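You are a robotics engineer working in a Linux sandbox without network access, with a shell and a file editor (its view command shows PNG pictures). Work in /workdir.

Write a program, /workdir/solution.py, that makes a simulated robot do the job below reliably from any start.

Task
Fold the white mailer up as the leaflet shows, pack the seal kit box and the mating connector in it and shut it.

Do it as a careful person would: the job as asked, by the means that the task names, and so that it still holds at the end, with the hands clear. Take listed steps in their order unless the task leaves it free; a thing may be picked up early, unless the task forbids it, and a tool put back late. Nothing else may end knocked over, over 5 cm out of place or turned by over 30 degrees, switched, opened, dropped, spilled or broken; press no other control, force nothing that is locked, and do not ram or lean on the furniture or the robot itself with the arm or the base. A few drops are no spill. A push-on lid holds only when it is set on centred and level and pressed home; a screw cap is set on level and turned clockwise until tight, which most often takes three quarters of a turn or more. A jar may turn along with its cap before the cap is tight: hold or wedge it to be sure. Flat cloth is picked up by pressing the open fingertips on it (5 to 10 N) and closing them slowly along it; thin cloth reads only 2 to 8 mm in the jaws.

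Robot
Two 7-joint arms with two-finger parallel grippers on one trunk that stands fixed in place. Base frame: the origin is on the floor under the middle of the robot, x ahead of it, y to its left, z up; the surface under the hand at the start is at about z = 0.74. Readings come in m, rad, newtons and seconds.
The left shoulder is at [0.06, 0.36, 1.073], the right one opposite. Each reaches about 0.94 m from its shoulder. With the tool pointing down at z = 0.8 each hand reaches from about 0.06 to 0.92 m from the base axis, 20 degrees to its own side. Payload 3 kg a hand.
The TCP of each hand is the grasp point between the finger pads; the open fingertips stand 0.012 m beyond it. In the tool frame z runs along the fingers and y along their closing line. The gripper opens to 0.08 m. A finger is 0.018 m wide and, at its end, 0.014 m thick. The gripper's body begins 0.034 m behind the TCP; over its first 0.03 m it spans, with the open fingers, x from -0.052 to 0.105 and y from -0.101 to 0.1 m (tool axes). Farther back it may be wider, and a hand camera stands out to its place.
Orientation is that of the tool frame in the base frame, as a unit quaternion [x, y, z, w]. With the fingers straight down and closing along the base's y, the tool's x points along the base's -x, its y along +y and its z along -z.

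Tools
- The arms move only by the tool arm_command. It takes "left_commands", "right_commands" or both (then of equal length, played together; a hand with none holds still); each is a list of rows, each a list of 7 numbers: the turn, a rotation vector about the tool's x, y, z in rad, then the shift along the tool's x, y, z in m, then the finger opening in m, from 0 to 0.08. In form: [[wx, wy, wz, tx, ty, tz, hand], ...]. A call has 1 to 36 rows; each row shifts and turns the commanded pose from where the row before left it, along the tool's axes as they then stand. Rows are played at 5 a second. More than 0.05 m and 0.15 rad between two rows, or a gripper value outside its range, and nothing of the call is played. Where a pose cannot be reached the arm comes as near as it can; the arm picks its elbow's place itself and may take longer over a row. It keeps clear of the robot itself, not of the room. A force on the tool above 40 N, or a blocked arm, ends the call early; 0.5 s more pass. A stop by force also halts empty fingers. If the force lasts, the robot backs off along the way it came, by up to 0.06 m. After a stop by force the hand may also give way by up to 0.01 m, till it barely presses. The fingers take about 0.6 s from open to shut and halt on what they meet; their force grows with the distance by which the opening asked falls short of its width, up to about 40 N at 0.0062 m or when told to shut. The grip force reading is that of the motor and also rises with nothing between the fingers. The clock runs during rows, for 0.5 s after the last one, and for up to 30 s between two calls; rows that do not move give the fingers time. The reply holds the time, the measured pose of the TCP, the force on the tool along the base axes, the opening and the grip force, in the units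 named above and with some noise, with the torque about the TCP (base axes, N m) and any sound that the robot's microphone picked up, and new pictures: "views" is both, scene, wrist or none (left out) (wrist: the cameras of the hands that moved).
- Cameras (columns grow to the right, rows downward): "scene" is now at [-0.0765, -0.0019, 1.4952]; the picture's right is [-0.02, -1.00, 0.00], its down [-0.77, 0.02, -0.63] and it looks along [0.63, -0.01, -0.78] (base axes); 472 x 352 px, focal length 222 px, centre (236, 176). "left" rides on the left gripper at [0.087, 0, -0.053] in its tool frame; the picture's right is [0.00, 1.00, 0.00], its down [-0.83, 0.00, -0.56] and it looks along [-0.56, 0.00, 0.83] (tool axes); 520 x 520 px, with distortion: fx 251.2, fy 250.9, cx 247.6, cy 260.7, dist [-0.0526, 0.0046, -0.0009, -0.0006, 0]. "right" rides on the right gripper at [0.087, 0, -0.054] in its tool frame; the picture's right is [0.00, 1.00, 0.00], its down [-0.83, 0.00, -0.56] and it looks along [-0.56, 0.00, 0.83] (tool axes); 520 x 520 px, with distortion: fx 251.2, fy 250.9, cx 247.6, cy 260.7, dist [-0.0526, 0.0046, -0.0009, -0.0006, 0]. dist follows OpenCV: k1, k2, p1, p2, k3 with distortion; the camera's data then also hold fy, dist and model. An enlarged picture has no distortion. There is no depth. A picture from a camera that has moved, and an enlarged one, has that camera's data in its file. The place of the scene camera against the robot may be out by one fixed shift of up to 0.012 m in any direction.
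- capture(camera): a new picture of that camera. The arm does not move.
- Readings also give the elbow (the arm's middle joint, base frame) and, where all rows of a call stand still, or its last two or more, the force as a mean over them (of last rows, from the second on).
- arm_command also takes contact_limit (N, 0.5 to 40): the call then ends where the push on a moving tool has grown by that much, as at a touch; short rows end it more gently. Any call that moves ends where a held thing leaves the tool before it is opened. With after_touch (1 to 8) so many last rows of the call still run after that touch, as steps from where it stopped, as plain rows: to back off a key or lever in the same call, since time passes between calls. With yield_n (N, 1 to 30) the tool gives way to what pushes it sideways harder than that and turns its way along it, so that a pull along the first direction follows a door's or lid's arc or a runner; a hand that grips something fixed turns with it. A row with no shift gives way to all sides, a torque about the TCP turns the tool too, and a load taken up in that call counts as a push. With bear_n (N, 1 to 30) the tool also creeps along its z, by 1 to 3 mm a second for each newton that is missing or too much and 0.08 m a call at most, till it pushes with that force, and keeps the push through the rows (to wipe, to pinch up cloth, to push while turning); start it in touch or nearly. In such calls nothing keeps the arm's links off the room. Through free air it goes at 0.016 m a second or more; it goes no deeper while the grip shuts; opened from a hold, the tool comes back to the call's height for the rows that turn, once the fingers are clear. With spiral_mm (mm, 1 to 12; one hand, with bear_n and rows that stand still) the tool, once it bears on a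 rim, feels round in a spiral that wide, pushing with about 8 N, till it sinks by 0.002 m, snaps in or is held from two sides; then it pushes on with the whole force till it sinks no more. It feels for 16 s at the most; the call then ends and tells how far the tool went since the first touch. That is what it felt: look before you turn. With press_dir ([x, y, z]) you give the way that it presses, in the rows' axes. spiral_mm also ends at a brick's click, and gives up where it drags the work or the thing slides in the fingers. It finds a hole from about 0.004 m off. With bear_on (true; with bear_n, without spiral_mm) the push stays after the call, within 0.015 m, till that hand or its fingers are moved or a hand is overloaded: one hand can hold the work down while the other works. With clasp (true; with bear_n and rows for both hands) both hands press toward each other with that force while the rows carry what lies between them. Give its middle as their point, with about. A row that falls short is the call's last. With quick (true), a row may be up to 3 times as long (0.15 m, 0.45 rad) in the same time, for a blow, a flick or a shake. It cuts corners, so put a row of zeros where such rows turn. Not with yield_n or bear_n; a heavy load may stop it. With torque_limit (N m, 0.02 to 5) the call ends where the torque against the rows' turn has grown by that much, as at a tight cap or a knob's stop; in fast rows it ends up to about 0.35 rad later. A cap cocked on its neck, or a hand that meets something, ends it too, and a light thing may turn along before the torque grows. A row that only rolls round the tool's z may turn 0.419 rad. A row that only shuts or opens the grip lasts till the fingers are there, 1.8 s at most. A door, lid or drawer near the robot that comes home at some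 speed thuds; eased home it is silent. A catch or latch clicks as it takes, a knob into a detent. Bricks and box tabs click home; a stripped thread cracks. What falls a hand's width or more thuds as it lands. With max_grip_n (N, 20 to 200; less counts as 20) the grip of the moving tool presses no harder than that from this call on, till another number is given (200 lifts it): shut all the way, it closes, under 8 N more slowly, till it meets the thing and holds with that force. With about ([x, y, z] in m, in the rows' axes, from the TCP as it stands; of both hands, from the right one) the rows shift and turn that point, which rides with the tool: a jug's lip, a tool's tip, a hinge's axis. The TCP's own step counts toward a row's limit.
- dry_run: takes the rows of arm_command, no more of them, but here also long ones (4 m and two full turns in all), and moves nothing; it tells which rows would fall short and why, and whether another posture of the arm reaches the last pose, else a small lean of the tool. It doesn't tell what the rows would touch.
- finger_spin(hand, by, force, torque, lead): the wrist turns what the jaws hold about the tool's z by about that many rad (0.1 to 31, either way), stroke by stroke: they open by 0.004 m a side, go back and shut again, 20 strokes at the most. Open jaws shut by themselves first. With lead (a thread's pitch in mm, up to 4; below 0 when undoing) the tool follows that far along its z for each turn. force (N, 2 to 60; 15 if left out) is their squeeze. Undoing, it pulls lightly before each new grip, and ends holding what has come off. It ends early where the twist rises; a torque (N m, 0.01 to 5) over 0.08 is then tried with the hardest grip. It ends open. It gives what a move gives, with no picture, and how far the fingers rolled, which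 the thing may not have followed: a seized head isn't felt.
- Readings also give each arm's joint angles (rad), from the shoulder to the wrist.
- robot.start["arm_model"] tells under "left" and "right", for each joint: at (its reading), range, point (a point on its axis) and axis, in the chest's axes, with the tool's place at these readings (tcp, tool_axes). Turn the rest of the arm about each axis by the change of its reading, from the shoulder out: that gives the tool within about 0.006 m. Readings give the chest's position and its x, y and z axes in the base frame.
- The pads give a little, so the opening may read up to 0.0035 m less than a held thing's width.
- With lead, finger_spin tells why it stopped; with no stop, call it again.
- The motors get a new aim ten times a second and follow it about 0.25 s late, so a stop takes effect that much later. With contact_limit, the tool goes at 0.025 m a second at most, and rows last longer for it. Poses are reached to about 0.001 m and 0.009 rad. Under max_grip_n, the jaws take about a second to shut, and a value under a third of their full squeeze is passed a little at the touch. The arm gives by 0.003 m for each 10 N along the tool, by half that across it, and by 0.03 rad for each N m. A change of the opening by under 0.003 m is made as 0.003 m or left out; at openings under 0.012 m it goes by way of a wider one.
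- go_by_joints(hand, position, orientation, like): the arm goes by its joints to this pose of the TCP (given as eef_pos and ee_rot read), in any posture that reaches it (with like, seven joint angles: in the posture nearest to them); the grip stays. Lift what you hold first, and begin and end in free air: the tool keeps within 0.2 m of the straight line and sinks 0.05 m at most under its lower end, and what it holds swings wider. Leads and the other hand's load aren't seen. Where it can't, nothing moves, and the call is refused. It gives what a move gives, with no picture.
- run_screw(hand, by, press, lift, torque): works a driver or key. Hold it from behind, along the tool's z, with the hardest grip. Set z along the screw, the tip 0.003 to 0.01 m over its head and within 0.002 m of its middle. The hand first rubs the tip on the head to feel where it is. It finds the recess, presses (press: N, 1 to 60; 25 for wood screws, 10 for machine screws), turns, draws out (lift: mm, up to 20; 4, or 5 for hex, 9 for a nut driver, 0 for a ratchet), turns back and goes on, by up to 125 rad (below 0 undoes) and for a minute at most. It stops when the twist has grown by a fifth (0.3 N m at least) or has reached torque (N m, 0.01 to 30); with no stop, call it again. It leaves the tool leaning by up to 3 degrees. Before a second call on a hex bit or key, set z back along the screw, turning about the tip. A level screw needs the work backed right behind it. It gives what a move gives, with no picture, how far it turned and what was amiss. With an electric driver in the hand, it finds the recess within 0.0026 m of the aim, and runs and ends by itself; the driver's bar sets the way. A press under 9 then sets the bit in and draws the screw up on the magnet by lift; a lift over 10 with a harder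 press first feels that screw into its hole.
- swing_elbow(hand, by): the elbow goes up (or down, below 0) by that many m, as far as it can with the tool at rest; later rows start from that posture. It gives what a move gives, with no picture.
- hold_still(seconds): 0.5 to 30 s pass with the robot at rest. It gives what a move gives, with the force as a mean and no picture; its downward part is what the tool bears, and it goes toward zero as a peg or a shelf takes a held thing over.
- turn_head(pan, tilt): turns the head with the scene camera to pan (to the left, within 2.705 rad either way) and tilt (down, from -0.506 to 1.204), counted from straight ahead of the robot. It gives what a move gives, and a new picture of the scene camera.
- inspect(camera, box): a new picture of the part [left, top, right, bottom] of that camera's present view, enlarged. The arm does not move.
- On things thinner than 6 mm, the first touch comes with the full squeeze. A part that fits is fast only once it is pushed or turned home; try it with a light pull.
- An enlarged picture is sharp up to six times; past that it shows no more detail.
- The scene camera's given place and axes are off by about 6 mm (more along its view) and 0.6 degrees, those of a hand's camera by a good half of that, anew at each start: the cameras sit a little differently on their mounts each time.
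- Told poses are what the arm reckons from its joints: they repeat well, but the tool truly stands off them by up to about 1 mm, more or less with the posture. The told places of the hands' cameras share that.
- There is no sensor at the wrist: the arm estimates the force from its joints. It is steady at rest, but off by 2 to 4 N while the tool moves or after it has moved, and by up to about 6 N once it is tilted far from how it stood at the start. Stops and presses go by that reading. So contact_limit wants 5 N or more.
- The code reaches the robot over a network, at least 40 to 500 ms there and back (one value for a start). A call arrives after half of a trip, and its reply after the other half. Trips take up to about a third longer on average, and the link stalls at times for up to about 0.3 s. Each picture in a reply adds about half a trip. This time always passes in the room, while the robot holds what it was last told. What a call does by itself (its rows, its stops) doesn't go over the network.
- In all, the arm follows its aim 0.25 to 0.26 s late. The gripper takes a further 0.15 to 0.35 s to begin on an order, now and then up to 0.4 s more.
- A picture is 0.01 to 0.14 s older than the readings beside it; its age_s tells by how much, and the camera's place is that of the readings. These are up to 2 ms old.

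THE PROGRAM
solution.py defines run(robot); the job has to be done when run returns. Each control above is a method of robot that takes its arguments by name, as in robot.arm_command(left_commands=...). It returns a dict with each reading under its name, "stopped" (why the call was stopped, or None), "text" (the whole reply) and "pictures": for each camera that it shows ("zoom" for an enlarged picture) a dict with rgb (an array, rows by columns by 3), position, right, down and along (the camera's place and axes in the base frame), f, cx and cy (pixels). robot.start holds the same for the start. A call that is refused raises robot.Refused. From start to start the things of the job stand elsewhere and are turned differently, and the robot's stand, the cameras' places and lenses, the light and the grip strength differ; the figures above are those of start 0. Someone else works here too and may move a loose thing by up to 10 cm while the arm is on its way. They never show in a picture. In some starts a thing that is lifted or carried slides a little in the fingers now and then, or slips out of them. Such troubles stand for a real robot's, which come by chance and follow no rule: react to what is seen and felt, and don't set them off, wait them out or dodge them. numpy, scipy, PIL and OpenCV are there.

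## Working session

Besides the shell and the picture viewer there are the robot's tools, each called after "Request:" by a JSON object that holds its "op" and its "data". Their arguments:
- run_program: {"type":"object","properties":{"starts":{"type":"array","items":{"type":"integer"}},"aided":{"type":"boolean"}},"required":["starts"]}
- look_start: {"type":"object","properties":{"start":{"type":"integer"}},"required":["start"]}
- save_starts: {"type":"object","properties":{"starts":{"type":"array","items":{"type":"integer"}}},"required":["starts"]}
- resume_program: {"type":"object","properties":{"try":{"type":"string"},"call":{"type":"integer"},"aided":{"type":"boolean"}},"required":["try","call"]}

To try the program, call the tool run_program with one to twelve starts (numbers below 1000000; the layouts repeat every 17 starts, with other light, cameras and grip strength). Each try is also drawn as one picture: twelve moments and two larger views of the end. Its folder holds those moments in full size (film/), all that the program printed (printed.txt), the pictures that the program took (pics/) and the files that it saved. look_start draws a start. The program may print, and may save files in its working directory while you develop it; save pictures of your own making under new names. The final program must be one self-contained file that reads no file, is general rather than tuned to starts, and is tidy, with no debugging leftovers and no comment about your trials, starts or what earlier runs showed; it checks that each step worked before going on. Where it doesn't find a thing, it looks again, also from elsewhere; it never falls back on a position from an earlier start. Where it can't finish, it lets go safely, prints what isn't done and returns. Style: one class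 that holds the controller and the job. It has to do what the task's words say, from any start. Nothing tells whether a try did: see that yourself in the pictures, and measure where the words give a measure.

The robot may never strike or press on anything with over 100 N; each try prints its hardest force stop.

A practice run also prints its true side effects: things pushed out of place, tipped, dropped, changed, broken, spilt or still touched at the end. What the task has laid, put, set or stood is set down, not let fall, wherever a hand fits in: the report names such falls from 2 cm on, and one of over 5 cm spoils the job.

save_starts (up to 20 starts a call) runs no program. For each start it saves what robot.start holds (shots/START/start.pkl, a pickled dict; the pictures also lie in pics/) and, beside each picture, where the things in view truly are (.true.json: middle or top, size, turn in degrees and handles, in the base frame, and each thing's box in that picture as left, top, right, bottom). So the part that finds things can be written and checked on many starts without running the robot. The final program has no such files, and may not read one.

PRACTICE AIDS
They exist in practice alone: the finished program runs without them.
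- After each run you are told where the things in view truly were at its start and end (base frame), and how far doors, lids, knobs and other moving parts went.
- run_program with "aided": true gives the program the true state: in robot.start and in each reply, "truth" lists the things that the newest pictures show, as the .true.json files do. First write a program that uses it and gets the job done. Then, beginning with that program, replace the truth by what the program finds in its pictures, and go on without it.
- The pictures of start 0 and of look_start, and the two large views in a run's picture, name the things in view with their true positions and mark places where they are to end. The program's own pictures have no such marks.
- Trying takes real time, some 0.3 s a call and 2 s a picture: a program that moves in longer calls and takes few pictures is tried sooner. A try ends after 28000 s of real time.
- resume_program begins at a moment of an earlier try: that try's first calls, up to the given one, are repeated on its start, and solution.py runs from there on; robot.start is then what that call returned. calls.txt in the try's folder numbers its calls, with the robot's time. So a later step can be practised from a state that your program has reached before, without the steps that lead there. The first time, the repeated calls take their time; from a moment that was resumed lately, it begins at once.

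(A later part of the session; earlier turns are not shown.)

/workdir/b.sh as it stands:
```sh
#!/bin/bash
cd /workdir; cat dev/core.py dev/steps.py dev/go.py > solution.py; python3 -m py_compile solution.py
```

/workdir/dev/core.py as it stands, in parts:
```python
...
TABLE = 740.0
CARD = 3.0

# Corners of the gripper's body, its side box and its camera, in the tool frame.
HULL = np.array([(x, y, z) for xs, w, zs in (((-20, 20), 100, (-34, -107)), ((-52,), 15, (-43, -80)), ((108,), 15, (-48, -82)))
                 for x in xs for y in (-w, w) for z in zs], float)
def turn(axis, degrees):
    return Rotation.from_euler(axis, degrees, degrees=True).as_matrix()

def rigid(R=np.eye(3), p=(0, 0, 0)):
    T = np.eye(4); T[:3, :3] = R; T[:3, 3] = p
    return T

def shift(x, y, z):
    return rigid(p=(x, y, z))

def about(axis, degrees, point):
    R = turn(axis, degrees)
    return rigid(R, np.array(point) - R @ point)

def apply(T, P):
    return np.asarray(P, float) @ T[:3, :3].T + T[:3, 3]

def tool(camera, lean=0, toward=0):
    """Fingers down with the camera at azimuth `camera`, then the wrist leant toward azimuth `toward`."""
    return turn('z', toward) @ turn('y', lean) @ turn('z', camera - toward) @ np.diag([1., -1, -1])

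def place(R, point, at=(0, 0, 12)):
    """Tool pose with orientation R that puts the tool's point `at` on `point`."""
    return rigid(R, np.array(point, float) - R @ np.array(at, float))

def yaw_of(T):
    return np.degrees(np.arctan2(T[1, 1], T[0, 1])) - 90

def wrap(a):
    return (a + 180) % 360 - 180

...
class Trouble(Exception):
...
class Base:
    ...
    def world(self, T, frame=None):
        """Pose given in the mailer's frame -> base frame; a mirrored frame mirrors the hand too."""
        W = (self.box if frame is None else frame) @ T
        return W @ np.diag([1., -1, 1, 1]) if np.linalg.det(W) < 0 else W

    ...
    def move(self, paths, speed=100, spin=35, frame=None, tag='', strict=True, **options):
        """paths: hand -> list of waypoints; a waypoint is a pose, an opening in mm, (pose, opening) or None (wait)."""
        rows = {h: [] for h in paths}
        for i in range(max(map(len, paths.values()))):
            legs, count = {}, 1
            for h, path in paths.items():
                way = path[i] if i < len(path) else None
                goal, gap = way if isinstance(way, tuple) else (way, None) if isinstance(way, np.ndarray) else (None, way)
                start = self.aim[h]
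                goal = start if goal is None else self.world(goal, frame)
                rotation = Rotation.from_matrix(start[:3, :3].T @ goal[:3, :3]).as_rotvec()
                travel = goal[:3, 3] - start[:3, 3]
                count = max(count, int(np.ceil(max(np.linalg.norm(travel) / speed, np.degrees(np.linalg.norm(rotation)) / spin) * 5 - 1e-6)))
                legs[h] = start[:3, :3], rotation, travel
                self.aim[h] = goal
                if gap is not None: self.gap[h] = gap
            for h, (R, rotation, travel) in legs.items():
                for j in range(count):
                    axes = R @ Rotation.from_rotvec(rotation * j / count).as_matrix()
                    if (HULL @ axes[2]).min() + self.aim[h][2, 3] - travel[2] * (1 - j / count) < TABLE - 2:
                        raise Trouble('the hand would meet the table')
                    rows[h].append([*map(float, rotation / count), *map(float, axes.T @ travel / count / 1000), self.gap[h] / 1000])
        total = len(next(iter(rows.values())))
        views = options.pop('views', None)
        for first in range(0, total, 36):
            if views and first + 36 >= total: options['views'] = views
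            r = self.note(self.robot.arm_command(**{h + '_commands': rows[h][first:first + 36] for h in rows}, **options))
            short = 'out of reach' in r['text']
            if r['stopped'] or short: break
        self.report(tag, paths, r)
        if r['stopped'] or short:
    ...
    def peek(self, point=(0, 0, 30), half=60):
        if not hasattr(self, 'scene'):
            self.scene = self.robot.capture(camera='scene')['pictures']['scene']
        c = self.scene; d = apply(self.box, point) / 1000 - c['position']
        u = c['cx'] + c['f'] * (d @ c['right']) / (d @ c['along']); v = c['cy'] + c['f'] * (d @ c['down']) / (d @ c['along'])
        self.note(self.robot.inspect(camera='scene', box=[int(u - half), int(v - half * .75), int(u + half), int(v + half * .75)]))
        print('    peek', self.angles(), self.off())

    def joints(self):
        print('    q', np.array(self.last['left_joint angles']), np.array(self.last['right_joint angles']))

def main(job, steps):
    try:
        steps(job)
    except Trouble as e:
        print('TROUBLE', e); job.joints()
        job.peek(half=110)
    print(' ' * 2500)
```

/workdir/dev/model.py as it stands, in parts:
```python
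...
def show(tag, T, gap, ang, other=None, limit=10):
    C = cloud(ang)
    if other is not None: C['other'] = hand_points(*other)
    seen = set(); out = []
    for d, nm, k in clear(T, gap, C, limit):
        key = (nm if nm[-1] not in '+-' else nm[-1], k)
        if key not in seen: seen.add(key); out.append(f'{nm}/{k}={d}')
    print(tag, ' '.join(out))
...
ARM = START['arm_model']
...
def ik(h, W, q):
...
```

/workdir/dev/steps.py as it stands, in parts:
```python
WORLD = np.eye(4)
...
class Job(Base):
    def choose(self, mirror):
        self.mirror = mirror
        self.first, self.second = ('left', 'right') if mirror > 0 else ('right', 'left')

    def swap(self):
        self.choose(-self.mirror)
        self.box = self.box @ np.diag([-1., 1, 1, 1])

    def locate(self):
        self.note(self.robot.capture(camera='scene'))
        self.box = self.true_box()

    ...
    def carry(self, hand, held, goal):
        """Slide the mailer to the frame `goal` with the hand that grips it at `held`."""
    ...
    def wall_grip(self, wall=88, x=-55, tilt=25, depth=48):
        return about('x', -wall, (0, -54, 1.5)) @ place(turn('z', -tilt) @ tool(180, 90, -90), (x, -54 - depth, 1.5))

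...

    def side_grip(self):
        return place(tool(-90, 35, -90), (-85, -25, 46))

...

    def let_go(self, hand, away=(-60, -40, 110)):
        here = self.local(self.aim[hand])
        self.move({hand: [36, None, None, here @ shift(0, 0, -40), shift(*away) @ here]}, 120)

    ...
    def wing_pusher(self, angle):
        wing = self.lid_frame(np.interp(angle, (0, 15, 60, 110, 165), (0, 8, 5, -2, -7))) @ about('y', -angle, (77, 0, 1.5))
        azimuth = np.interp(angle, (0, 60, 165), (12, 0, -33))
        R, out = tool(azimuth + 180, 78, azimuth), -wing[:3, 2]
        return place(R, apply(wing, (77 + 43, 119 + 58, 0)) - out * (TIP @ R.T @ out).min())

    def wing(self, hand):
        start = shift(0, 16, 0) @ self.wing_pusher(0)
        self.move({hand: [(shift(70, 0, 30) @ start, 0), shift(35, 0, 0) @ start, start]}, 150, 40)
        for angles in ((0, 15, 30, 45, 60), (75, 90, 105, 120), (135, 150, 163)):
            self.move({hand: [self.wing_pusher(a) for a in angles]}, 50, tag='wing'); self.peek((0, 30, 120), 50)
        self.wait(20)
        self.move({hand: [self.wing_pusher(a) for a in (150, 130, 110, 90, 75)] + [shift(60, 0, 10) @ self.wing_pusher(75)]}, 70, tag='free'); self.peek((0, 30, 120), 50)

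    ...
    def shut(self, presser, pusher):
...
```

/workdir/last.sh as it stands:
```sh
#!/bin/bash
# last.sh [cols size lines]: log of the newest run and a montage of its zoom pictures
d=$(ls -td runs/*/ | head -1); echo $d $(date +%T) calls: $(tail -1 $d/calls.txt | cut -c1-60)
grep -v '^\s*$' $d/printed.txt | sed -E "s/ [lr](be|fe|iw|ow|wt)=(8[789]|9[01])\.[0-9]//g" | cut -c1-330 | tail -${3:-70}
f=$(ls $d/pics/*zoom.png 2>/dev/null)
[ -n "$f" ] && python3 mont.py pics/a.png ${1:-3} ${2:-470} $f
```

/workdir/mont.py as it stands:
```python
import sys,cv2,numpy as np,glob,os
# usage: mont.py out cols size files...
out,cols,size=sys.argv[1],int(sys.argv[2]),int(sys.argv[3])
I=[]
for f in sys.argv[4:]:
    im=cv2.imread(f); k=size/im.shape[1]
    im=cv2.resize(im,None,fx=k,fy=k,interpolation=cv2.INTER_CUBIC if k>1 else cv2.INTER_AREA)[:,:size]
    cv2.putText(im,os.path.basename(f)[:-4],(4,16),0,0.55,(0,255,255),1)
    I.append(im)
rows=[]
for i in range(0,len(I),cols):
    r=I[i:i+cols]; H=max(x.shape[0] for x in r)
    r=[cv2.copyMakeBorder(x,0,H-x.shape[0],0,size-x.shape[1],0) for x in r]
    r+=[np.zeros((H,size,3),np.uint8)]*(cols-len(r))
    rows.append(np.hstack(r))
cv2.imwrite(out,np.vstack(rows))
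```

Request:
{"op": "resume_program", "data": {"try": "044_start12", "call": 185, "aided": true}}

```text
start 12: the program ran to its end; ended at 617 s after 10 calls; force stops 0; side effects: spares box left side is still touched; spares box left inner is still touched; picture: runs/045_start12/film.png
truly, at the start (base frame, m): white mailer middle [0.43, -0.058, 0.741], turned -157.0 degrees; seal kit box middle [0.468, 0.414, 0.749], turned -141.0 degrees; white mailer inside top [0.432, -0.062, 0.743], turned -157.0 degrees; mating connector middle [0.389, -0.343, 0.75], turned 89.0 degrees; white mailer left lid wing middle [0.591, -0.176, 0.741], turned to 0.0 degrees (shut 90.0, open 0.0); white mailer tuck flap middle [0.53, -0.29, 0.741], turned to -0.0 degrees (shut 90.0, open 0.0); white mailer lid middle [0.498, -0.216, 0.741], turned to -0.0 degrees (shut 90.0, open 0.0); white mailer left front ear middle [0.497, 0.063, 0.741], turned to -0.0 degrees (shut 90.0, open 0.0); white mailer left back ear middle [0.564, -0.094, 0.741], turned to 0.0 degrees (shut 90.0, open 0.0); white mailer left inner wall middle [0.607, 0.018, 0.741], turned to 0.0 degrees (shut 90.0, open 0.0); white mailer back wall middle [0.465, -0.138, 0.741], turned to -0.0 degrees (shut 90.0, open 0.0); white mailer left wall top middle [0.575, 0.004, 0.741], turned to 0.0 degrees (shut 90.0, open 0.0); white mailer right lid wing middle [0.406, -0.256, 0.741], turned to 0.0 degrees (shut 90.0, open 0.0); white mailer left outer wall middle [0.542, -0.011, 0.741], turned to -0.0 degrees (shut 90.0, open 0.0); white mailer front wall middle [0.396, 0.021, 0.741], turned to 0.0 degrees (shut 90.0, open 0.0); white mailer right back ear middle [0.364, -0.18, 0.741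], turned to 0.0 degrees (shut 90.0, open 0.0)
truly, at the end (base frame, m): white mailer middle [0.52, 0.01, 0.742], turned -55.0 degrees; seal kit box middle [0.468, 0.414, 0.749], turned -141.0 degrees; white mailer inside top [0.523, 0.012, 0.743], turned -55.0 degrees; mating connector middle [0.389, -0.343, 0.75], turned 89.0 degrees; white mailer left front ear middle [0.446, 0.062, 0.773], turned to 89.5 degrees (shut 90.0, open 0.0); white mailer left wall top middle [0.471, 0.079, 0.807], turned to 89.4 degrees (shut 90.0, open 0.0); white mailer left inner wall middle [0.472, 0.077, 0.775], turned to 91.0 degrees (shut 90.0, open 0.0); white mailer left outer wall middle [0.469, 0.082, 0.774], turned to 89.6 degrees (shut 90.0, open 0.0); white mailer left back ear middle [0.495, 0.097, 0.773], turned to 89.5 degrees (shut 90.0, open 0.0); white mailer left lid wing middle [0.504, 0.088, 0.86], turned to 98.8 degrees (shut 90.0, open 0.0); white mailer front wall middle [0.475, -0.022, 0.774], turned to 89.2 degrees (shut 90.0, open 0.0); white mailer right lid wing middle [0.623, -0.041, 0.859], turned to 1.3 degrees (shut 90.0, open 0.0); white mailer back wall middle [0.564, 0.041, 0.774], turned to 89.3 degrees (shut 90.0, open 0.0); white mailer lid middle [0.565, 0.042, 0.859], turned to -0.9 degrees (shut 90.0, open 0.0); white mailer right wall top middle [0.569, -0.06, 0.807], turned to 88.2 degrees (shut 90.0, open 0.0); white mailer tuck flap middle [0.545, 0.027, 0.923], turned to 67.6 degrees (shut 90.0, open 0.0)
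truly, parts that move: white mailer left lid wing turns from 90 (shut) to 0 (open) degrees: 0 at the start, 0 to 166.1 on the way, 98.8 at the end; white mailer tuck flap turns from 90 (shut) to 0 (open) degrees: -0 at the start, -0 to 113.9 on the way, 67.6 at the end; white mailer lid turns from 90 (shut) to 0 (open) degrees: -0 at the start, -4.2 to 10.3 on the way, -0.9 at the end; white mailer left front ear turns from 90 (shut) to 0 (open) degrees: -0 at the start, -0 to 89.5 on the way, 89.5 at the end; white mailer left back ear turns from 90 (shut) to 0 (open) degrees: 0 at the start, 0 to 89.5 on the way, 89.5 at the end; white mailer left inner wall turns from 90 (shut) to 0 (open) degrees: 0 at the start, 0 to 91 on the way, 91 at the end; white mailer back wall turns from 90 (shut) to 0 (open) degrees: -0 at the start, -0 to 90.5 on the way, 89.3 at the end; white mailer left wall top turns from 90 (shut) to 0 (open) degrees: 0 at the start, 0 to 89.4 on the way, 89.4 at the end
```

```bash
cd /workdir && ./last.sh 6 270 90 | grep -v peek | cut -c1-230; grep peek $(ls -td runs/*/ | head -1)/printed.txt | tail -3
```

```text
runs/045_start12/ 20:08:29 calls: 195 616.5 s inspect
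    q [-0.06 -0.16  0.16  2.54  0.41  0.77  0.32] [ 0.55  0.42  0.16  2.35  1.28  0.26 -2.12]
[602] carry r: e=[-0.7 -0.2 -0.3] F=[ 0  0 -2] g=2.8 | bw=89.2 fw=88.8 llw=98.8 tf=67.7 off(-10,-0,-35) z=2 tilt=1
    q [-0.06 -0.16  0.16  2.54  0.41  0.77  0.32] [ 0.46  0.47  0.04  2.2   0.78  0.63 -2.36]
    q [-0.06 -0.16  0.16  2.54  0.41  0.77  0.32] [ 0.3   0.23 -0.1   2.22  0.55  0.93 -2.38]
[612] take l: e=[-0.   0.2 -0.4] F=[1 1 3] g=9.6 | bw=89.3 fw=89.1 llw=98.8 tf=67.6 off(0,-1,-0)
    q [-1.2  -0.84  2.16  2.46  0.28  0.25  1.45] [ 0.3   0.23 -0.1   2.22  0.55  0.93 -2.38]
[616]  r: e=[ 66.  -72.3  34.8] F=[-2 -1  0] g=0.0 | bw=89.3 fw=89.2 llw=98.8 tf=67.6 off(0,-1,-0) right hand out of reach, approached as far as the arm can: row 14 (row 14: the arm is stretched; short by 0.004 m and 0.052 rad)
TROUBLE out of reach
    q [-1.2  -0.84  2.16  2.46  0.28  0.25  1.45] [ 0.2   1.34 -0.13  0.44  0.68  2.28 -0.28]
    peek bw=89.3 fw=89.2 lbe=89.5 lfe=89.5 liw=91.0 llw=98.8 low=89.6 lwt=89.4 rwt=88.2 tf=67.6 off(0,-0,0)
```

```bash
cd /workdir && sed -n 193,202p runs/044_start12/calls.txt | tr '\n' ';'; cat > dev/go.py <<'E'
def steps(j):
    j.choose(1); j.locate()
    j.box = rigid(turn('z', -90), (520, 20, TABLE))
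    A, B = j.first, j.second
    j.gap[A] = 0
    j.move({A: [j.side_grip()]})
    j.let_go(A, (-130, -40, 110)); j.joints()
    grip = j.wall_grip(89, 28, 0)
    j.move({A: [place(tool(-90, 20, 180), (-260, -20, 200))], B: [(shift(120, -50, 130) @ grip, 36)]}, 150, 40); j.joints()
    j.move({B: [shift(0, -20, 60) @ grip, shift(0, 0, 30) @ grip, grip, 0, None, None, None]}, 80, tag='take'); j.joints()
    j.carry(B, grip, rigid(turn('z', -5), (520, 0, TABLE))); j.joints()
    j.let_go(B, (0, -90, 150)); j.joints()
    j.peek(); j.locate()
    j.shut(A, B); j.joints()
def run(robot): main(Job(robot), steps)
E
./b.sh
```

```text
193 619.7 s inspect;194 621.3 s arm_command;195 621.5 s inspect;196 642.3 s hold_still;197 645.2 s arm_command;198 645.4 s inspect;199 648.8 s arm_command;200 653.2 s arm_command;201 655.7 s arm_command;202 655.9 s inspect;
```

Request:
{"op": "resume_program", "data": {"try": "044_start12", "call": 198, "aided": true}}

```text
start 12: the program ran to its end; ended at 675 s after 12 calls; force stops 0; side effects: none; picture: runs/046_start12/film.png
truly, at the start (base frame, m): white mailer middle [0.43, -0.058, 0.741], turned -157.0 degrees; seal kit box middle [0.468, 0.414, 0.749], turned -141.0 degrees; white mailer inside top [0.432, -0.062, 0.743], turned -157.0 degrees; mating connector middle [0.389, -0.343, 0.75], turned 89.0 degrees; white mailer left lid wing middle [0.591, -0.176, 0.741], turned to 0.0 degrees (shut 90.0, open 0.0); white mailer tuck flap middle [0.53, -0.29, 0.741], turned to -0.0 degrees (shut 90.0, open 0.0); white mailer lid middle [0.498, -0.216, 0.741], turned to -0.0 degrees (shut 90.0, open 0.0); white mailer left front ear middle [0.497, 0.063, 0.741], turned to -0.0 degrees (shut 90.0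, open 0.0); white mailer left back ear middle [0.564, -0.094, 0.741], turned to 0.0 degrees (shut 90.0, open 0.0); white mailer left inner wall middle [0.607, 0.018, 0.741], turned to 0.0 degrees (shut 90.0, open 0.0); white mailer back wall middle [0.465, -0.138, 0.741], turned to -0.0 degrees (shut 90.0, open 0.0); white mailer left wall top middle [0.575, 0.004, 0.741], turned to 0.0 degrees (shut 90.0, open 0.0); white mailer right lid wing middle [0.406, -0.256, 0.741], turned to 0.0 degrees (shut 90.0, open 0.0); white mailer left outer wall middle [0.542, -0.011, 0.741], turned to -0.0 degrees (shut 90.0, open 0.0); white mailer front wall middle [0.396, 0.021, 0.741], turned to 0.0 degrees (shut 90.0, open 0.0); white mailer right back ear middle [0.364, -0.18, 0.741], turned to 0.0 degrees (shut 90.0, open 0.0)
truly, at the end (base frame, m): white mailer middle [0.579, 0.041, 0.741], turned -55.0 degrees; seal kit box middle [0.468, 0.414, 0.749], turned -141.0 degrees; white mailer inside top [0.583, 0.043, 0.743], turned -55.0 degrees; mating connector middle [0.389, -0.343, 0.75], turned 89.0 degrees; white mailer tuck flap middle [0.607, 0.06, 0.928], turned to 54.7 degrees (shut 90.0, open 0.0); white mailer lid middle [0.625, 0.073, 0.859], turned to -0.4 degrees (shut 90.0, open 0.0); white mailer left lid wing middle [0.563, 0.119, 0.859], turned to 98.6 degrees (shut 90.0, open 0.0); white mailer right lid wing middle [0.649, -0.002, 0.859], turned to 94.7 degrees (shut 90.0, open 0.0); white mailer back wall middle [0.624, 0.072, 0.774], turned to 89.2 degrees (shut 90.0, open 0.0); white mailer right wall top middle [0.629, -0.029, 0.807], turned to 88.0 degrees (shut 90.0, open 0.0); white mailer left wall top middle [0.53, 0.11, 0.807], turned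 to 88.0 degrees (shut 90.0, open 0.0); white mailer front wall middle [0.535, 0.009, 0.774], turned to 89.0 degrees (shut 90.0, open 0.0); mailer leaflet middle [0.875, 0.056, 0.873], turned -80.0 degrees; white mailer left inner wall middle [0.532, 0.107, 0.775], turned to 91.3 degrees (shut 90.0, open 0.0); white mailer left outer wall middle [0.528, 0.113, 0.774], turned to 89.6 degrees (shut 90.0, open 0.0); white mailer right front ear middle [0.604, -0.047, 0.773], turned to 89.5 degrees (shut 90.0, open 0.0)
truly, parts that move: white mailer left lid wing turns from 90 (shut) to 0 (open) degrees: 0 at the start, 0 to 98.9 on the way, 98.6 at the end; white mailer tuck flap turns from 90 (shut) to 0 (open) degrees: -0 at the start, -0 to 67.6 on the way, 54.7 at the end; white mailer lid turns from 90 (shut) to 0 (open) degrees: -0 at the start, -8.4 to 1.7 on the way, -0.4 at the end; white mailer left front ear turns from 90 (shut) to 0 (open) degrees: -0 at the start, -0 to 90 on the way, 89.4 at the end; white mailer left back ear turns from 90 (shut) to 0 (open) degrees: 0 at the start, 0 to 90 on the way, 89.5 at the end; white mailer left inner wall turns from 90 (shut) to 0 (open) degrees: 0 at the start, 0 to 91.3 on the way, 91.3 at the end; white mailer back wall turns from 90 (shut) to 0 (open) degrees: -0 at the start, -0 to 89.2 on the way, 89.2 at the end; white mailer left wall top turns from 90 (shut) to 0 (open) degrees: 0 at the start, 0 to 89.8 on the way, 88 at the end
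```

```bash
cd /workdir && ./last.sh 6 270 90 | grep -v peek | cut -c1-230; grep peek $(ls -td runs/*/ | head -1)/printed.txt | tail -3
```

```text
runs/046_start12/ 20:12:38 calls: 210 675.1 s inspect
    q [ 1.71  0.05 -1.09  2.93  0.77 -0.44 -0.18] [ 0.16  0.43 -0.09  2.34  1.67  1.34  0.39]
    q [-0.4  -0.12  0.48  2.54  0.59  0.77 -0.37] [ 0.12 -0.15  0.48  2.64  0.1   0.62  2.08]
[661] take r: e=[2.1 1.2 9.2] F=[ 7 -4 25] g=0.0 | bw=88.7 fw=88.0 llw=98.7 lid=-5.3 rlw=96.9 off(-10,19,5) z=14 tilt=14
    q [-0.4  -0.12  0.48  2.54  0.6   0.77 -0.37] [-1.55 -0.64  2.32  2.22  0.83  0.6   1.73]
[665] carry r: e=[-0.7  0.2  7.4] F=[ 0 -4 13] g=0.0 | bw=88.1 fw=86.4 llw=98.6 lid=-8.4 rlw=96.8 off(-11,66,37) z=20 tilt=22
    q [-0.4  -0.12  0.48  2.54  0.6   0.77 -0.37] [-1.91 -0.63  2.49  2.1   0.7   0.61  0.16]
    q [-0.4  -0.12  0.48  2.54  0.6   0.77 -0.37] [-1.65 -0.18  2.06  2.3   0.25  0.77  0.32]
[675]  r: e=[  8.4 -65.7  34.1] F=[ 1  1 -2] g=40.0 l: e=[-26.3 -10.8   2.7] F=[ 1 -1  0] g=79.8 | bw=89.2 fw=89.0 llw=98.6 rlw=94.7 tf=54.7 off(0,-0,-0) left hand out of reach, approached as far as the arm can: row 17 (row 17: th
TROUBLE out of reach
    q [-0.08  1.36  0.55  0.48  0.31  2.06 -0.53] [-1.45 -0.27  2.21  2.27  1.36  0.12  1.91]
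    peek fw=89.0 lbe=89.5 liw=91.3 llw=98.6 low=89.6 lwt=88.0 rfe=89.5 riw=91.3 rlw=94.7 row=89.6 rwt=88.0 tf=54.7 off(55,46,-50)
    peek bw=89.2 fw=89.0 lbe=89.5 liw=91.3 llw=98.6 low=89.6 lwt=88.0 rlw=94.7 rwt=88.0 tf=54.7 off(0,-0,-0)
```

```bash
cd /workdir && cat > t2.py <<'E'
import sys; sys.path.insert(0,'dev')
from model import *
exec(open('dev/steps.py').read())
j=Job.__new__(Job)
rng=np.random.default_rng(0)
def family(h,W,n=40):
    lo,hi=np.array(ARM[h]['range']).T; out=[]
    for _ in range(n):
        q0=np.array([0,0.4,0,2.2,0,0.8,0])+rng.normal(0,1,7)*[0.8,.4,.8,.3,1.8,.4,1.5]
        q,e,p=ik(h,W,np.clip(q0,lo+.1,hi-.1))
        if e<2e-3: out.append((q,p[3]))
    out.sort(key=lambda a:-a[1][1])
    return out
if __name__=='__main__':
  for yaw in (-90,-130,-172):
    j.box=rigid(turn('z',yaw),(520,20,TABLE)); print(yaw)
    for q,el in family('left',j.world(j.side_grip()),24):
        if q[1]>0: print('  ',q,el.round())
E
python3 t2.py
```

```text
-90
   [-0.66  0.87  1.12  2.45 -2.14  0.93  2.08] [ 315.  462. 1250.]
   [-0.66  0.87  1.12  2.45 -2.14  0.93  2.08] [ 315.  462. 1250.]
   [-0.66  0.87  1.12  2.45 -2.14  0.93  2.08] [ 315.  462. 1250.]
   [-0.66  0.87  1.12  2.45 -2.14  0.93  2.08] [ 315.  462. 1250.]
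   [-0.65  0.87  1.12  2.45 -2.14  0.93  2.08] [ 315.  462. 1250.]
   [-0.65  0.87  1.12  2.45 -2.14  0.93  2.08] [ 315.  462. 1250.]
   [ 0.78  0.42 -0.27  2.33 -2.11  0.24 -3.65] [ 219.  233. 1328.]
   [ 0.81  0.58  0.03  2.47  0.95 -0.57 -0.13] [ 225.  182. 1291.]
   [ 0.82  0.58  0.03  2.47  0.95 -0.57 -0.13] [ 225.  182. 1291.]
   [ 1.37  0.65 -0.78  2.17 -2.67 -0.02 -2.8 ] [ 165.  138. 1289.]
   [ 1.35  0.64 -0.59  2.59  0.36 -0.41  0.57] [ 159.  132. 1285.]
   [ 1.51  0.75 -0.76  2.15  2.86 -0.04 -1.87] [ 132.  105. 1264.]
   [ 1.51  0.75 -0.76  2.15  2.86 -0.04 -1.87] [ 132.  105. 1264.]
   [ 1.51  0.75 -0.76  2.15  2.86 -0.04 -1.87] [ 132.  105. 1264.]
   [ 1.57  0.78 -0.77  2.18  2.65 -0.02 -1.6 ] [ 118.   96. 1257.]
   [ 1.63  0.81 -0.79  2.21  2.48  0.01 -1.38] [ 104.   88. 1249.]
   [ 1.75  0.89 -0.87  2.27  2.26  0.09 -1.06] [  73.   74. 1231.]
   [ 1.72  1.08 -1.22  2.47 -0.95 -0.58  2.  ] [  92.   59. 1196.]
-130
   [-1.06  1.62  1.24  2.32 -2.27  0.88  0.78] [ 280.  597. 1030.]
   [-0.92  1.3   1.15  2.27 -2.21  0.63  1.  ] [ 309.  565. 1126.]
   [-0.51  0.81  0.79  2.15 -2.34  0.2   1.58] [ 323.  439. 1250.]
   [-0.35  0.72  0.66  2.1  -2.49  0.12  1.83] [ 320.  402. 1266.]
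   [-0.26  0.69  0.59  2.08 -2.61  0.08  2.02] [ 317.  381. 1274.]
   [-0.23  0.68  0.57  2.07 -2.65  0.07  2.07] [ 316.  375. 1276.]
   [-0.23  0.68  0.57  2.07 -2.65  0.07  2.08] [ 316.  375. 1275.]
   [-0.23  0.68  0.57  2.07 -2.65  0.07  2.08] [ 316.  375. 1275.]
   [-0.21  0.74  0.74  2.43  0.44 -0.51 -0.91] [ 324.  360. 1266.]
   [-0.12  0.68  0.61  2.45  0.27 -0.49 -0.71] [ 316.  343. 1275.]
   [ 0.21  0.6   0.17  2.45 -0.25 -0.49 -0.12] [ 297.  295. 1288.]
   [ 0.19  0.57  0.3   2.04  2.82  0.04 -3.11] [ 288.  291. 1297.]
   [ 0.45  0.53  0.09  2.1   2.52  0.1  -2.69] [ 265.  254. 1304.]
   [ 0.62  0.64 -0.33  2.38 -0.68 -0.58  0.43] [ 279.  235. 1281.]
   [ 0.63  0.64 -0.33  2.38 -0.68 -0.58  0.43] [ 279.  235. 1281.]
   [ 0.64  0.52 -0.09  2.13  2.39  0.17 -2.48] [ 248.  228. 1306.]
   [ 1.98  1.72 -1.29  2.38  2.45  1.26 -1.25] [   9.   45. 1005.]
-172
   [-0.75  1.32  1.09  2.02 -1.25  0.45 -0.45] [ 342.  520. 1114.]
   [-0.72  1.27  1.06  2.03 -1.18  0.4  -0.48] [ 344.  512. 1129.]
   [-0.52  0.99  0.87  2.11 -0.56  0.17 -0.87] [ 346.  451. 1202.]
   [-0.39  0.86  0.8   2.14  0.03  0.13 -1.31] [ 339.  410. 1236.]
   [-0.29  0.8   0.75  2.13  0.38  0.15 -1.58] [ 333.  383. 1251.]
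   [-0.2   0.75  0.69  2.1   0.62  0.18 -1.76] [ 327.  362. 1261.]
   [-0.09  0.7   0.59  2.08  0.83  0.24 -1.9 ] [ 319.  338. 1270.]
   [-0.02  0.68  0.52  2.06  0.93  0.27 -1.96] [ 314.  325. 1275.]
   [ 0.09  0.64  0.4   2.05  1.06  0.33 -2.04] [ 307.  305. 1280.]
   [ 0.29  0.61  0.19  2.03  1.21  0.43 -2.11] [ 293.  274. 1285.]
   [ 0.4   0.61  0.07  2.02  1.28  0.48 -2.14] [ 286.  258. 1286.]
   [ 0.41  0.61  0.06  2.02  1.28  0.48 -2.14] [ 285.  257. 1286.]
   [ 0.46  0.61  0.    2.02  1.31  0.51 -2.15] [ 282.  250. 1286.]
   [ 0.92  0.68 -0.5   2.01  1.54  0.75 -2.19] [ 247.  182. 1274.]
```

```bash
cd /workdir && python3 - <<'E'
s=open('dev/steps.py').read()
i=s.index("    def side_grip(");k=s.index("    def let_go(")
s=s[:i]+'''    def inner_path(self):
        """Way to a grip on the front wall between the folded wings, in under the flap."""
        grip = self.wall_grip(89, -36, 4)
        clear = shift(0, -33, 0) @ about('x', 10, (0, -54, 48)) @ grip
        return [shift(0, -30, 120) @ clear, shift(0, -4, 30) @ clear, clear, grip]

    def take_inner(self, hand):
        path = self.inner_path()
        self.move({hand: [(path[0], 80)]}, 200, 40)
        self.move({hand: path[1:] + [0, None, None, None, None]}, 60, tag='take')

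    def leave_inner(self, hand):
        self.move({hand: [80, None, None, None, None] + self.inner_path()[-2::-1]}, 80, tag='leave')

'''+s[k:]
s=s.replace("(12, 0, -33))","(12, 0, -28))")
open('dev/steps.py','w').write(s)
E
cat > t.py <<'E'
import sys; sys.path.insert(0,'dev')
from model import *
exec(open('dev/steps.py').read())
j=Job.__new__(Job)
box=dict(fw=89,bw=89.5,tf=68,llw=98,**{s+k:90 for s in 'lr' for k in('fe','be','ow','wt','iw')})
def between(A,B,t):
    return rigid(A[:3,:3]@Rotation.from_rotvec(t*Rotation.from_matrix(A[:3,:3].T@B[:3,:3]).as_rotvec()).as_matrix(),A[:3,3]*(1-t)+B[:3,3]*t)
P=j.inner_path()
for k in range(3):
    for t in (0,.33,.66): show((k,t),between(P[k],P[k+1],t),80,dict(box,rlw=97),limit=15)
show('grip',P[-1],3,dict(box,rlw=97),limit=15)
for a in (0,60,90,120,140,163):
    l=np.interp(a, (0, 15, 60, 110, 165), (0, 8, 5, -2, -7))
    show(a,j.wing_pusher(a),0,dict(box,lid=l,rlw=a),other=(P[-1],3),limit=20)
E
python3 t.py  | cut -c1-170
```

```text
(0, 0) 
(0, 0.33) 
(0, 0.66) 
(1, 0) body/llw=9.4 body/tf=12.9
(1, 0.33) body/llw=8.9 tip+/fw=9.6 body/tf=13.4
(1, 0.66) tip+/fw=3.6 body/llw=8.5 body/tf=14.0
(2, 0) tip+/fw=3.0 body/llw=8.0
(2, 0.33) body/llw=6.0 body/tf=7.9 tip+/fw=14.5
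(2, 0.66) body/tf=5.3 body/llw=5.5
grip tip+/fw=0.0 tip-/fw=-0.0 body/tf=3.2 body/llw=5.2 body/lid=9.0
0 tip-/rlw=3.0 tip+/rlw=16.4
60 tip-/rlw=1.9 tip+/rlw=8.7
90 tip-/rlw=0.2 tip+/rlw=2.4
120 tip+/rlw=-0.7 tip-/rlw=2.4
140 tip+/rlw=-1.2 tip-/rlw=5.2 tip+/lid=17.8
163 tip+/rlw=-0.6 tip+/lid=7.4 tip-/rlw=8.1 body/lid=17.3 cam/tf=17.5 body/rlw=17.6 blk/row=19.8 blk/rwt=19.8 tip-/lid=20.0
```

```bash
cd /workdir && sed -i 's/self.wall_grip(89, -36, 4)/self.wall_grip(89, -27, 0, 46)/; s/shift(0, -33, 0) @ about/shift(0, -30, 0) @ about/' dev/steps.py && python3 t.py | cut -c1-170 | tail -9; cat > dev/go.py <<'E'
def steps(j):
    j.choose(-1); j.locate()
    j.box = rigid(turn('z', -90), (520, 20, TABLE)) @ np.diag([-1., 1, 1, 1])
    A, B = j.first, j.second
    j.gap[A] = 0
    j.move({A: [j.wall_grip()]})
    j.let_go(A, (-130, -40, 110)); j.joints()
    j.swap(); A, B = j.first, j.second
    j.take_inner(A); j.joints(); j.peek()
    j.wing(B); j.joints()
    j.move({B: [(place(tool(120, 30, -90), (480, -380, TABLE + 200)), 40)]}, 150, 40, frame=WORLD); j.joints()
    j.carry(A, j.inner_path()[-1], rigid(turn('z', -5), (520, 0, TABLE))); j.joints()
    j.leave_inner(A); j.joints()
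    j.move({A: [place(tool(180), (0, -120, 250)), place(tool(180, 30, 90), (0, 190, 260))]}, 150, 40); j.joints()
    j.peek(); j.locate()
    j.shut(A, B); j.joints()
def run(robot): main(Job(robot), steps)
E
./b.sh
```

```text
(2, 0.33) body/tf=9.7
(2, 0.66) body/tf=7.7
grip tip+/fw=0.0 tip-/fw=-0.0 body/tf=6.2 body/lid=9.0
0 tip-/rlw=3.0 tip+/rlw=16.4
60 tip-/rlw=1.9 tip+/rlw=8.7
90 tip-/rlw=0.2 tip+/rlw=2.4
120 tip+/rlw=-0.7 tip-/rlw=2.4
140 tip+/rlw=-1.2 tip-/rlw=5.2 tip+/lid=17.8
163 tip+/rlw=-0.6 tip+/lid=7.4 body/other=8.1 tip-/rlw=8.1 body/lid=17.3 cam/tf=17.5 body/rlw=17.6 blk/row=19.8 blk/rwt=19.8 tip-/lid=20.0
```

Request:
{"op": "resume_program", "data": {"try": "044_start12", "call": 185, "aided": true}}

```text
start 12: the program ran to its end; ended at 608 s after 6 calls; force stops 0; side effects: none; picture: runs/047_start12/film.png
truly, at the start (base frame, m): white mailer middle [0.43, -0.058, 0.741], turned -157.0 degrees; seal kit box middle [0.468, 0.414, 0.749], turned -141.0 degrees; white mailer inside top [0.432, -0.062, 0.743], turned -157.0 degrees; mating connector middle [0.389, -0.343, 0.75], turned 89.0 degrees; white mailer left lid wing middle [0.591, -0.176, 0.741], turned to 0.0 degrees (shut 90.0, open 0.0); white mailer tuck flap middle [0.53, -0.29, 0.741], turned to -0.0 degrees (shut 90.0, open 0.0); white mailer lid middle [0.498, -0.216, 0.741], turned to -0.0 degrees (shut 90.0, open 0.0); white mailer left front ear middle [0.497, 0.063, 0.741], turned to -0.0 degrees (shut 90.0, open 0.0); white mailer left back ear middle [0.564, -0.094, 0.741], turned to 0.0 degrees (shut 90.0, open 0.0); white mailer left inner wall middle [0.607, 0.018, 0.741], turned to 0.0 degrees (shut 90.0, open 0.0); white mailer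 back wall middle [0.465, -0.138, 0.741], turned to -0.0 degrees (shut 90.0, open 0.0); white mailer left wall top middle [0.575, 0.004, 0.741], turned to 0.0 degrees (shut 90.0, open 0.0); white mailer right lid wing middle [0.406, -0.256, 0.741], turned to 0.0 degrees (shut 90.0, open 0.0); white mailer left outer wall middle [0.542, -0.011, 0.741], turned to -0.0 degrees (shut 90.0, open 0.0); white mailer front wall middle [0.396, 0.021, 0.741], turned to 0.0 degrees (shut 90.0, open 0.0); white mailer right back ear middle [0.364, -0.18, 0.741], turned to 0.0 degrees (shut 90.0, open 0.0)
truly, at the end (base frame, m): white mailer middle [0.52, 0.021, 0.741], turned -90.0 degrees; seal kit box middle [0.468, 0.414, 0.749], turned -141.0 degrees; white mailer inside top [0.524, 0.021, 0.743], turned -90.0 degrees; mating connector middle [0.389, -0.343, 0.75], turned 89.0 degrees; white mailer left lid wing middle [0.553, 0.094, 0.86], turned to 98.9 degrees (shut 90.0, open 0.0); white mailer left wall top middle [0.52, 0.106, 0.807], turned to 89.2 degrees (shut 90.0, open 0.0); white mailer tuck flap middle [0.552, 0.021, 0.923], turned to 67.6 degrees (shut 90.0, open 0.0); white mailer front wall middle [0.465, 0.021, 0.774], turned to 89.0 degrees (shut 90.0, open 0.0); white mailer left inner wall middle [0.52, 0.102, 0.775], turned to 90.2 degrees (shut 90.0, open 0.0); white mailer left outer wall middle [0.52, 0.109, 0.774], turned to 89.6 degrees (shut 90.0, open 0.0); white mailer lid middle [0.576, 0.021, 0.859], turned to -1.1 degrees (shut 90.0, open 0.0); white mailer left back ear middle [0.55, 0.106, 0.773], turned to 89.5 degrees (shut 90.0, open 0.0); white mailer right wall top middle [0.519, -0.065, 0.807], turned to 88.2 degrees (shut 90.0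, open 0.0); white mailer right lid wing middle [0.576, -0.08, 0.859], turned to 1.3 degrees (shut 90.0, open 0.0); white mailer right front ear middle [0.489, -0.064, 0.773], turned to 89.5 degrees (shut 90.0, open 0.0); white mailer right outer wall middle [0.519, -0.068, 0.774], turned to 89.6 degrees (shut 90.0, open 0.0)
truly, parts that move: white mailer left lid wing turns from 90 (shut) to 0 (open) degrees: 0 at the start, 0 to 98.9 on the way, 98.9 at the end; white mailer tuck flap turns from 90 (shut) to 0 (open) degrees: -0 at the start, -0 to 67.6 on the way, 67.6 at the end; white mailer lid turns from 90 (shut) to 0 (open) degrees: -0 at the start, -1.1 to -0 on the way, -1.1 at the end; white mailer left front ear turns from 90 (shut) to 0 (open) degrees: -0 at the start, -0 to 89.5 on the way, 89.5 at the end; white mailer left back ear turns from 90 (shut) to 0 (open) degrees: 0 at the start, 0 to 89.5 on the way, 89.5 at the end; white mailer left inner wall turns from 90 (shut) to 0 (open) degrees: 0 at the start, 0 to 90.2 on the way, 90.2 at the end; white mailer back wall turns from 90 (shut) to 0 (open) degrees: -0 at the start, -0 to 89.1 on the way, 89.1 at the end; white mailer left wall top turns from 90 (shut) to 0 (open) degrees: 0 at the start, 0 to 89.2 on the way, 89.2 at the end
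```

```bash
cd /workdir && ./last.sh 6 270 90 | grep -v peek | cut -c1-230; grep peek $(ls -td runs/*/ | head -1)/printed.txt | tail -3
```

```text
runs/047_start12/ 20:15:34 calls: 191 607.3 s inspect
    q [-0.19  0.44  0.17  2.33  1.51  1.29  0.39] [ 0.43 -0.13  0.02  2.74  0.94  0.48 -1.97]
[607]  l: e=[-42.8  40.  -11.7] F=[-1  2  0] g=80.0 | fw=89.0 llw=98.9 tf=67.6 off(-1,-0,-0) left hand out of reach, approached as far as the arm can: row 16 (row 16: joint 5, 7 at its end (1 is at the shoulder); short by 0.006 m 
TROUBLE out of reach
    q [ 2.02  0.41 -1.24  2.41  2.86  0.02  2.07] [ 0.42 -0.13  0.02  2.74  0.94  0.48 -1.97]
    peek fw=89.0 lbe=89.5 lfe=89.5 liw=90.2 llw=98.9 low=89.6 lwt=89.2 rfe=89.5 rwt=88.2 tf=67.6 off(-1,-0,-0)
```

```bash
cd /workdir && python3 - <<'E'
s=open('dev/core.py').read()
s=s.replace('''def yaw_of(T):''','''def lean_and_roll(R, middle):
    """Split an orientation into a lean (rotation vector) and the camera's azimuth nearest to `middle`."""
    axis = np.cross((0, 0, -1), R[:, 2])
    lean = axis / max(np.linalg.norm(axis), 1e-9) * np.arctan2(np.linalg.norm(axis), -R[2, 2])
    camera = Rotation.from_rotvec(-lean).apply(R[:, 0])
    return np.r_[np.degrees(lean), middle + wrap(np.degrees(np.arctan2(camera[1], camera[0])) - middle)]

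def yaw_of(T):''')
s=s.replace("CARD = 3.0\n","CARD = 3.0\nROLL = {'left': 115, 'right': 245}\n")
i=s.index("        rows = {h: [] for h in paths}");k=s.index("        total = len(next(")
s=s[:i]+'''        rows = {h: [] for h in paths}
        for i in range(max(map(len, paths.values()))):
            legs, count = {}, 1
            for h, path in paths.items():
                way = path[i] if i < len(path) else None
                goal, gap = way if isinstance(way, tuple) else (way, None) if isinstance(way, np.ndarray) else (None, way)
                goal = self.aim[h] if goal is None else self.world(goal, frame)
                legs[h] = [np.r_[T[:3, 3], lean_and_roll(T[:3, :3], ROLL[h])] for T in (self.aim[h], goal)]
                change = legs[h][1] - legs[h][0]
                turned = np.linalg.norm(change[3:6]) + abs(change[6])
                count = max(count, int(np.ceil(5 * max(np.linalg.norm(change[:3]) / speed, turned / spin) - 1e-6)))
                if gap is not None: self.gap[h] = gap
            for h, (start, goal) in legs.items():
                for state in np.linspace(start, goal, count + 1)[1:]:
                    pose = rigid(Rotation.from_rotvec(np.radians(state[3:6])).as_matrix() @ tool(state[6]), state[:3])
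                    if apply(pose, HULL)[:, 2].min() < TABLE - 2:
                        raise Trouble('the hand would meet the table')
                    step = np.linalg.inv(self.aim[h]) @ pose
                    rows[h].append([*map(float, Rotation.from_matrix(step[:3, :3]).as_rotvec()), *map(float, step[:3, 3] / 1000), self.gap[h] / 1000])
                    self.aim[h] = pose
'''+s[k:]
open('dev/core.py','w').write(s)
E
cat > t3.py <<'E'
import sys; sys.path.insert(0,'dev')
from core import *
for R in (tool(180),tool(90,78,-90),tool(-90,78,90),tool(10,30,50)):
    for h in ROLL:
        s=lean_and_roll(R,ROLL[h]); print(s, np.abs(Rotation.from_rotvec(np.radians(s[:3])).as_matrix()@tool(s[3])-R).max())
E
python3 t3.py; ./b.sh
```

```text
[  0.   0.   0. 180.] 0.0
[  0.   0.   0. 180.] 0.0
[78.  0.  0. 90.] 3.2162452993532727e-16
[78.  0.  0. 90.] 3.2162452993532727e-16
[-78.   0.   0. 270.] 1.2246467991473535e-16
[-78.   0.   0. 270.] 1.2246467991473535e-16
[-22.98  19.28   0.    10.  ] 1.6653345369377348e-16
[-22.98  19.28   0.   370.  ] 4.718447854656915e-16
```

Request:
{"op": "resume_program", "data": {"try": "044_start12", "call": 185, "aided": true}}

```text
start 12: the program ran to its end; ended at 631 s after 14 calls; force stops 1, the hardest at 49 N; side effects: spares box front is still touched; spares box right dust is still touched; spares box right roll is still touched; picture: runs/048_start12/film.png
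truly, at the start (base frame, m): white mailer middle [0.43, -0.058, 0.741], turned -157.0 degrees; seal kit box middle [0.468, 0.414, 0.749], turned -141.0 degrees; white mailer inside top [0.432, -0.062, 0.743], turned -157.0 degrees; mating connector middle [0.389, -0.343, 0.75], turned 89.0 degrees; white mailer left lid wing middle [0.591, -0.176, 0.741], turned to 0.0 degrees (shut 90.0, open 0.0); white mailer tuck flap middle [0.53, -0.29, 0.741], turned to -0.0 degrees (shut 90.0, open 0.0); white mailer lid middle [0.498, -0.216, 0.741], turned to -0.0 degrees (shut 90.0, open 0.0); white mailer left front ear middle [0.497, 0.063, 0.741], turned to -0.0 degrees (shut 90.0, open 0.0); white mailer left back ear middle [0.564, -0.094, 0.741], turned to 0.0 degrees (shut 90.0, open 0.0); white mailer left inner wall middle [0.607, 0.018, 0.741], turned to 0.0 degrees (shut 90.0, open 0.0); white mailer back wall middle [0.465, -0.138, 0.741], turned to -0.0 degrees (shut 90.0, open 0.0); white mailer left wall top middle [0.575, 0.004, 0.741], turned to 0.0 degrees (shut 90.0, open 0.0); white mailer right lid wing middle [0.406, -0.256, 0.741], turned to 0.0 degrees (shut 90.0, open 0.0); white mailer left outer wall middle [0.542, -0.011, 0.741], turned to -0.0 degrees (shut 90.0, open 0.0); white mailer front wall middle [0.396, 0.021, 0.741], turned to 0.0 degrees (shut 90.0, open 0.0); white mailer right back ear middle [0.364, -0.18, 0.741], turned to 0.0 degrees (shut 90.0, open 0.0)
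truly, at the end (base frame, m): white mailer middle [0.523, 0.024, 0.742], turned -88.0 degrees; seal kit box middle [0.468, 0.414, 0.749], turned -141.0 degrees; white mailer inside top [0.527, 0.025, 0.743], turned -88.0 degrees; mating connector middle [0.389, -0.343, 0.75], turned 89.0 degrees; white mailer front wall middle [0.468, 0.022, 0.774], turned to 89.0 degrees (shut 90.0, open 0.0); white mailer right lid wing middle [0.572, -0.031, 0.86], turned to 144.7 degrees (shut 90.0, open 0.0); white mailer lid middle [0.584, 0.026, 0.859], turned to -4.2 degrees (shut 90.0, open 0.0); white mailer tuck flap middle [0.567, 0.026, 0.93], turned to 54.8 degrees (shut 90.0, open 0.0); white mailer left wall top middle [0.52, 0.109, 0.807], turned to 89.2 degrees (shut 90.0, open 0.0); white mailer right wall top middle [0.526, -0.061, 0.807], turned to 88.3 degrees (shut 90.0, open 0.0); white mailer left outer wall middle [0.52, 0.113, 0.775], turned to 89.6 degrees (shut 90.0, open 0.0); white mailer right front ear middle [0.496, -0.062, 0.773], turned to 89.5 degrees (shut 90.0, open 0.0); white mailer back wall middle [0.578, 0.026, 0.774], turned to 88.5 degrees (shut 90.0, open 0.0); white mailer right inner wall middle [0.526, -0.057, 0.775], turned to 91.1 degrees (shut 90.0, open 0.0); white mailer right outer wall middle [0.526, -0.064, 0.774], turned to 89.5 degrees (shut 90.0, open 0.0); white mailer left lid wing middle [0.557, 0.099, 0.861], turned to 98.7 degrees (shut 90.0, open 0.0)
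truly, parts that move: white mailer left lid wing turns from 90 (shut) to 0 (open) degrees: 0 at the start, 0 to 98.9 on the way, 98.7 at the end; white mailer tuck flap turns from 90 (shut) to 0 (open) degrees: -0 at the start, -0 to 67.6 on the way, 54.8 at the end; white mailer lid turns from 90 (shut) to 0 (open) degrees: -0 at the start, -4.2 to -0 on the way, -4.2 at the end; white mailer left front ear turns from 90 (shut) to 0 (open) degrees: -0 at the start, -0 to 89.5 on the way, 89.5 at the end; white mailer left back ear turns from 90 (shut) to 0 (open) degrees: 0 at the start, 0 to 89.5 on the way, 89.5 at the end; white mailer left inner wall turns from 90 (shut) to 0 (open) degrees: 0 at the start, 0 to 90.2 on the way, 90.2 at the end; white mailer back wall turns from 90 (shut) to 0 (open) degrees: -0 at the start, -0 to 90.1 on the way, 88.5 at the end; white mailer left wall top turns from 90 (shut) to 0 (open) degrees: 0 at the start, 0 to 89.2 on the way, 89.2 at the end
```

```bash
cd /workdir && ./last.sh 6 270 90 | grep -v peek | cut -c1-230; grep peek $(ls -td runs/*/ | head -1)/printed.txt | tail -3
```

```text
runs/048_start12/ 20:19:02 calls: 199 631.0 s inspect
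    q [-0.19  0.44  0.17  2.33  1.51  1.29  0.39] [ 0.43 -0.13  0.02  2.75  0.94  0.48 -1.97]
[614] take l: e=[-0.1 -0.1 -0.1] F=[1 1 2] g=2.8 | bw=89.2 fw=89.2 llw=98.8 off(-5,-0,-0)
    q [ 0.12  0.47  0.48  2.32 -0.54  0.44 -0.53] [ 0.43 -0.13  0.02  2.74  0.94  0.48 -1.97]
[624] wing r: e=[ 0.5  0.3 -0.5] F=[ 0  1 -1] g=0.0 | bw=90.1 fw=90.0 rlw=54.1 off(-5,-1,-1) z=0 tilt=1
[627] wing r: e=[ 0.8 -0.5 -0.5] F=[ 1  1 -2] g=0.0 | fw=89.4 lid=-4.1 rlw=106.4 tf=54.5 off(-5,0,0) z=2 tilt=1
[631] wing r: e=[ -5.6 -11.5  14.3] F=[-1 -3  6] g=0.0 | bw=88.5 fw=89.0 lid=-4.2 rlw=145.2 tf=54.8 off(-4,3,2) stopped in row 14 (right hand): the force on the tool passed its limit at 49 N (the readings are from after the stop);
TROUBLE stopped in row 14 (right hand): the force on the tool passed its limit at 49 N (the readings are from after the stop); the commanded pose is now the measured one
    q [ 0.13  0.48  0.47  2.31 -0.53  0.44 -0.5 ] [ 0.45  0.39 -0.    2.34  2.33  1.03 -0.64]
    peek bw=90.1 fw=90.0 lbe=89.5 lfe=89.5 liw=90.2 low=89.6 lwt=89.2 rfe=89.5 riw=91.2 rlw=53.9 row=89.6 rwt=88.2 off(-5,-1,-0) z=0 tilt=1
    peek fw=89.4 lfe=89.5 liw=90.2 low=89.6 lwt=89.2 lid=-4.1 rfe=89.5 riw=91.2 rlw=106.4 row=89.6 rwt=88.2 tf=54.5 off(-5,0,0) z=2 tilt=1
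    peek bw=88.5 fw=89.0 lbe=89.5 lfe=89.5 liw=90.2 low=89.6 lwt=89.2 lid=-4.2 rfe=89.5 rlw=144.9 rwt=88.3 tf=54.8 off(-4,3,2)
```

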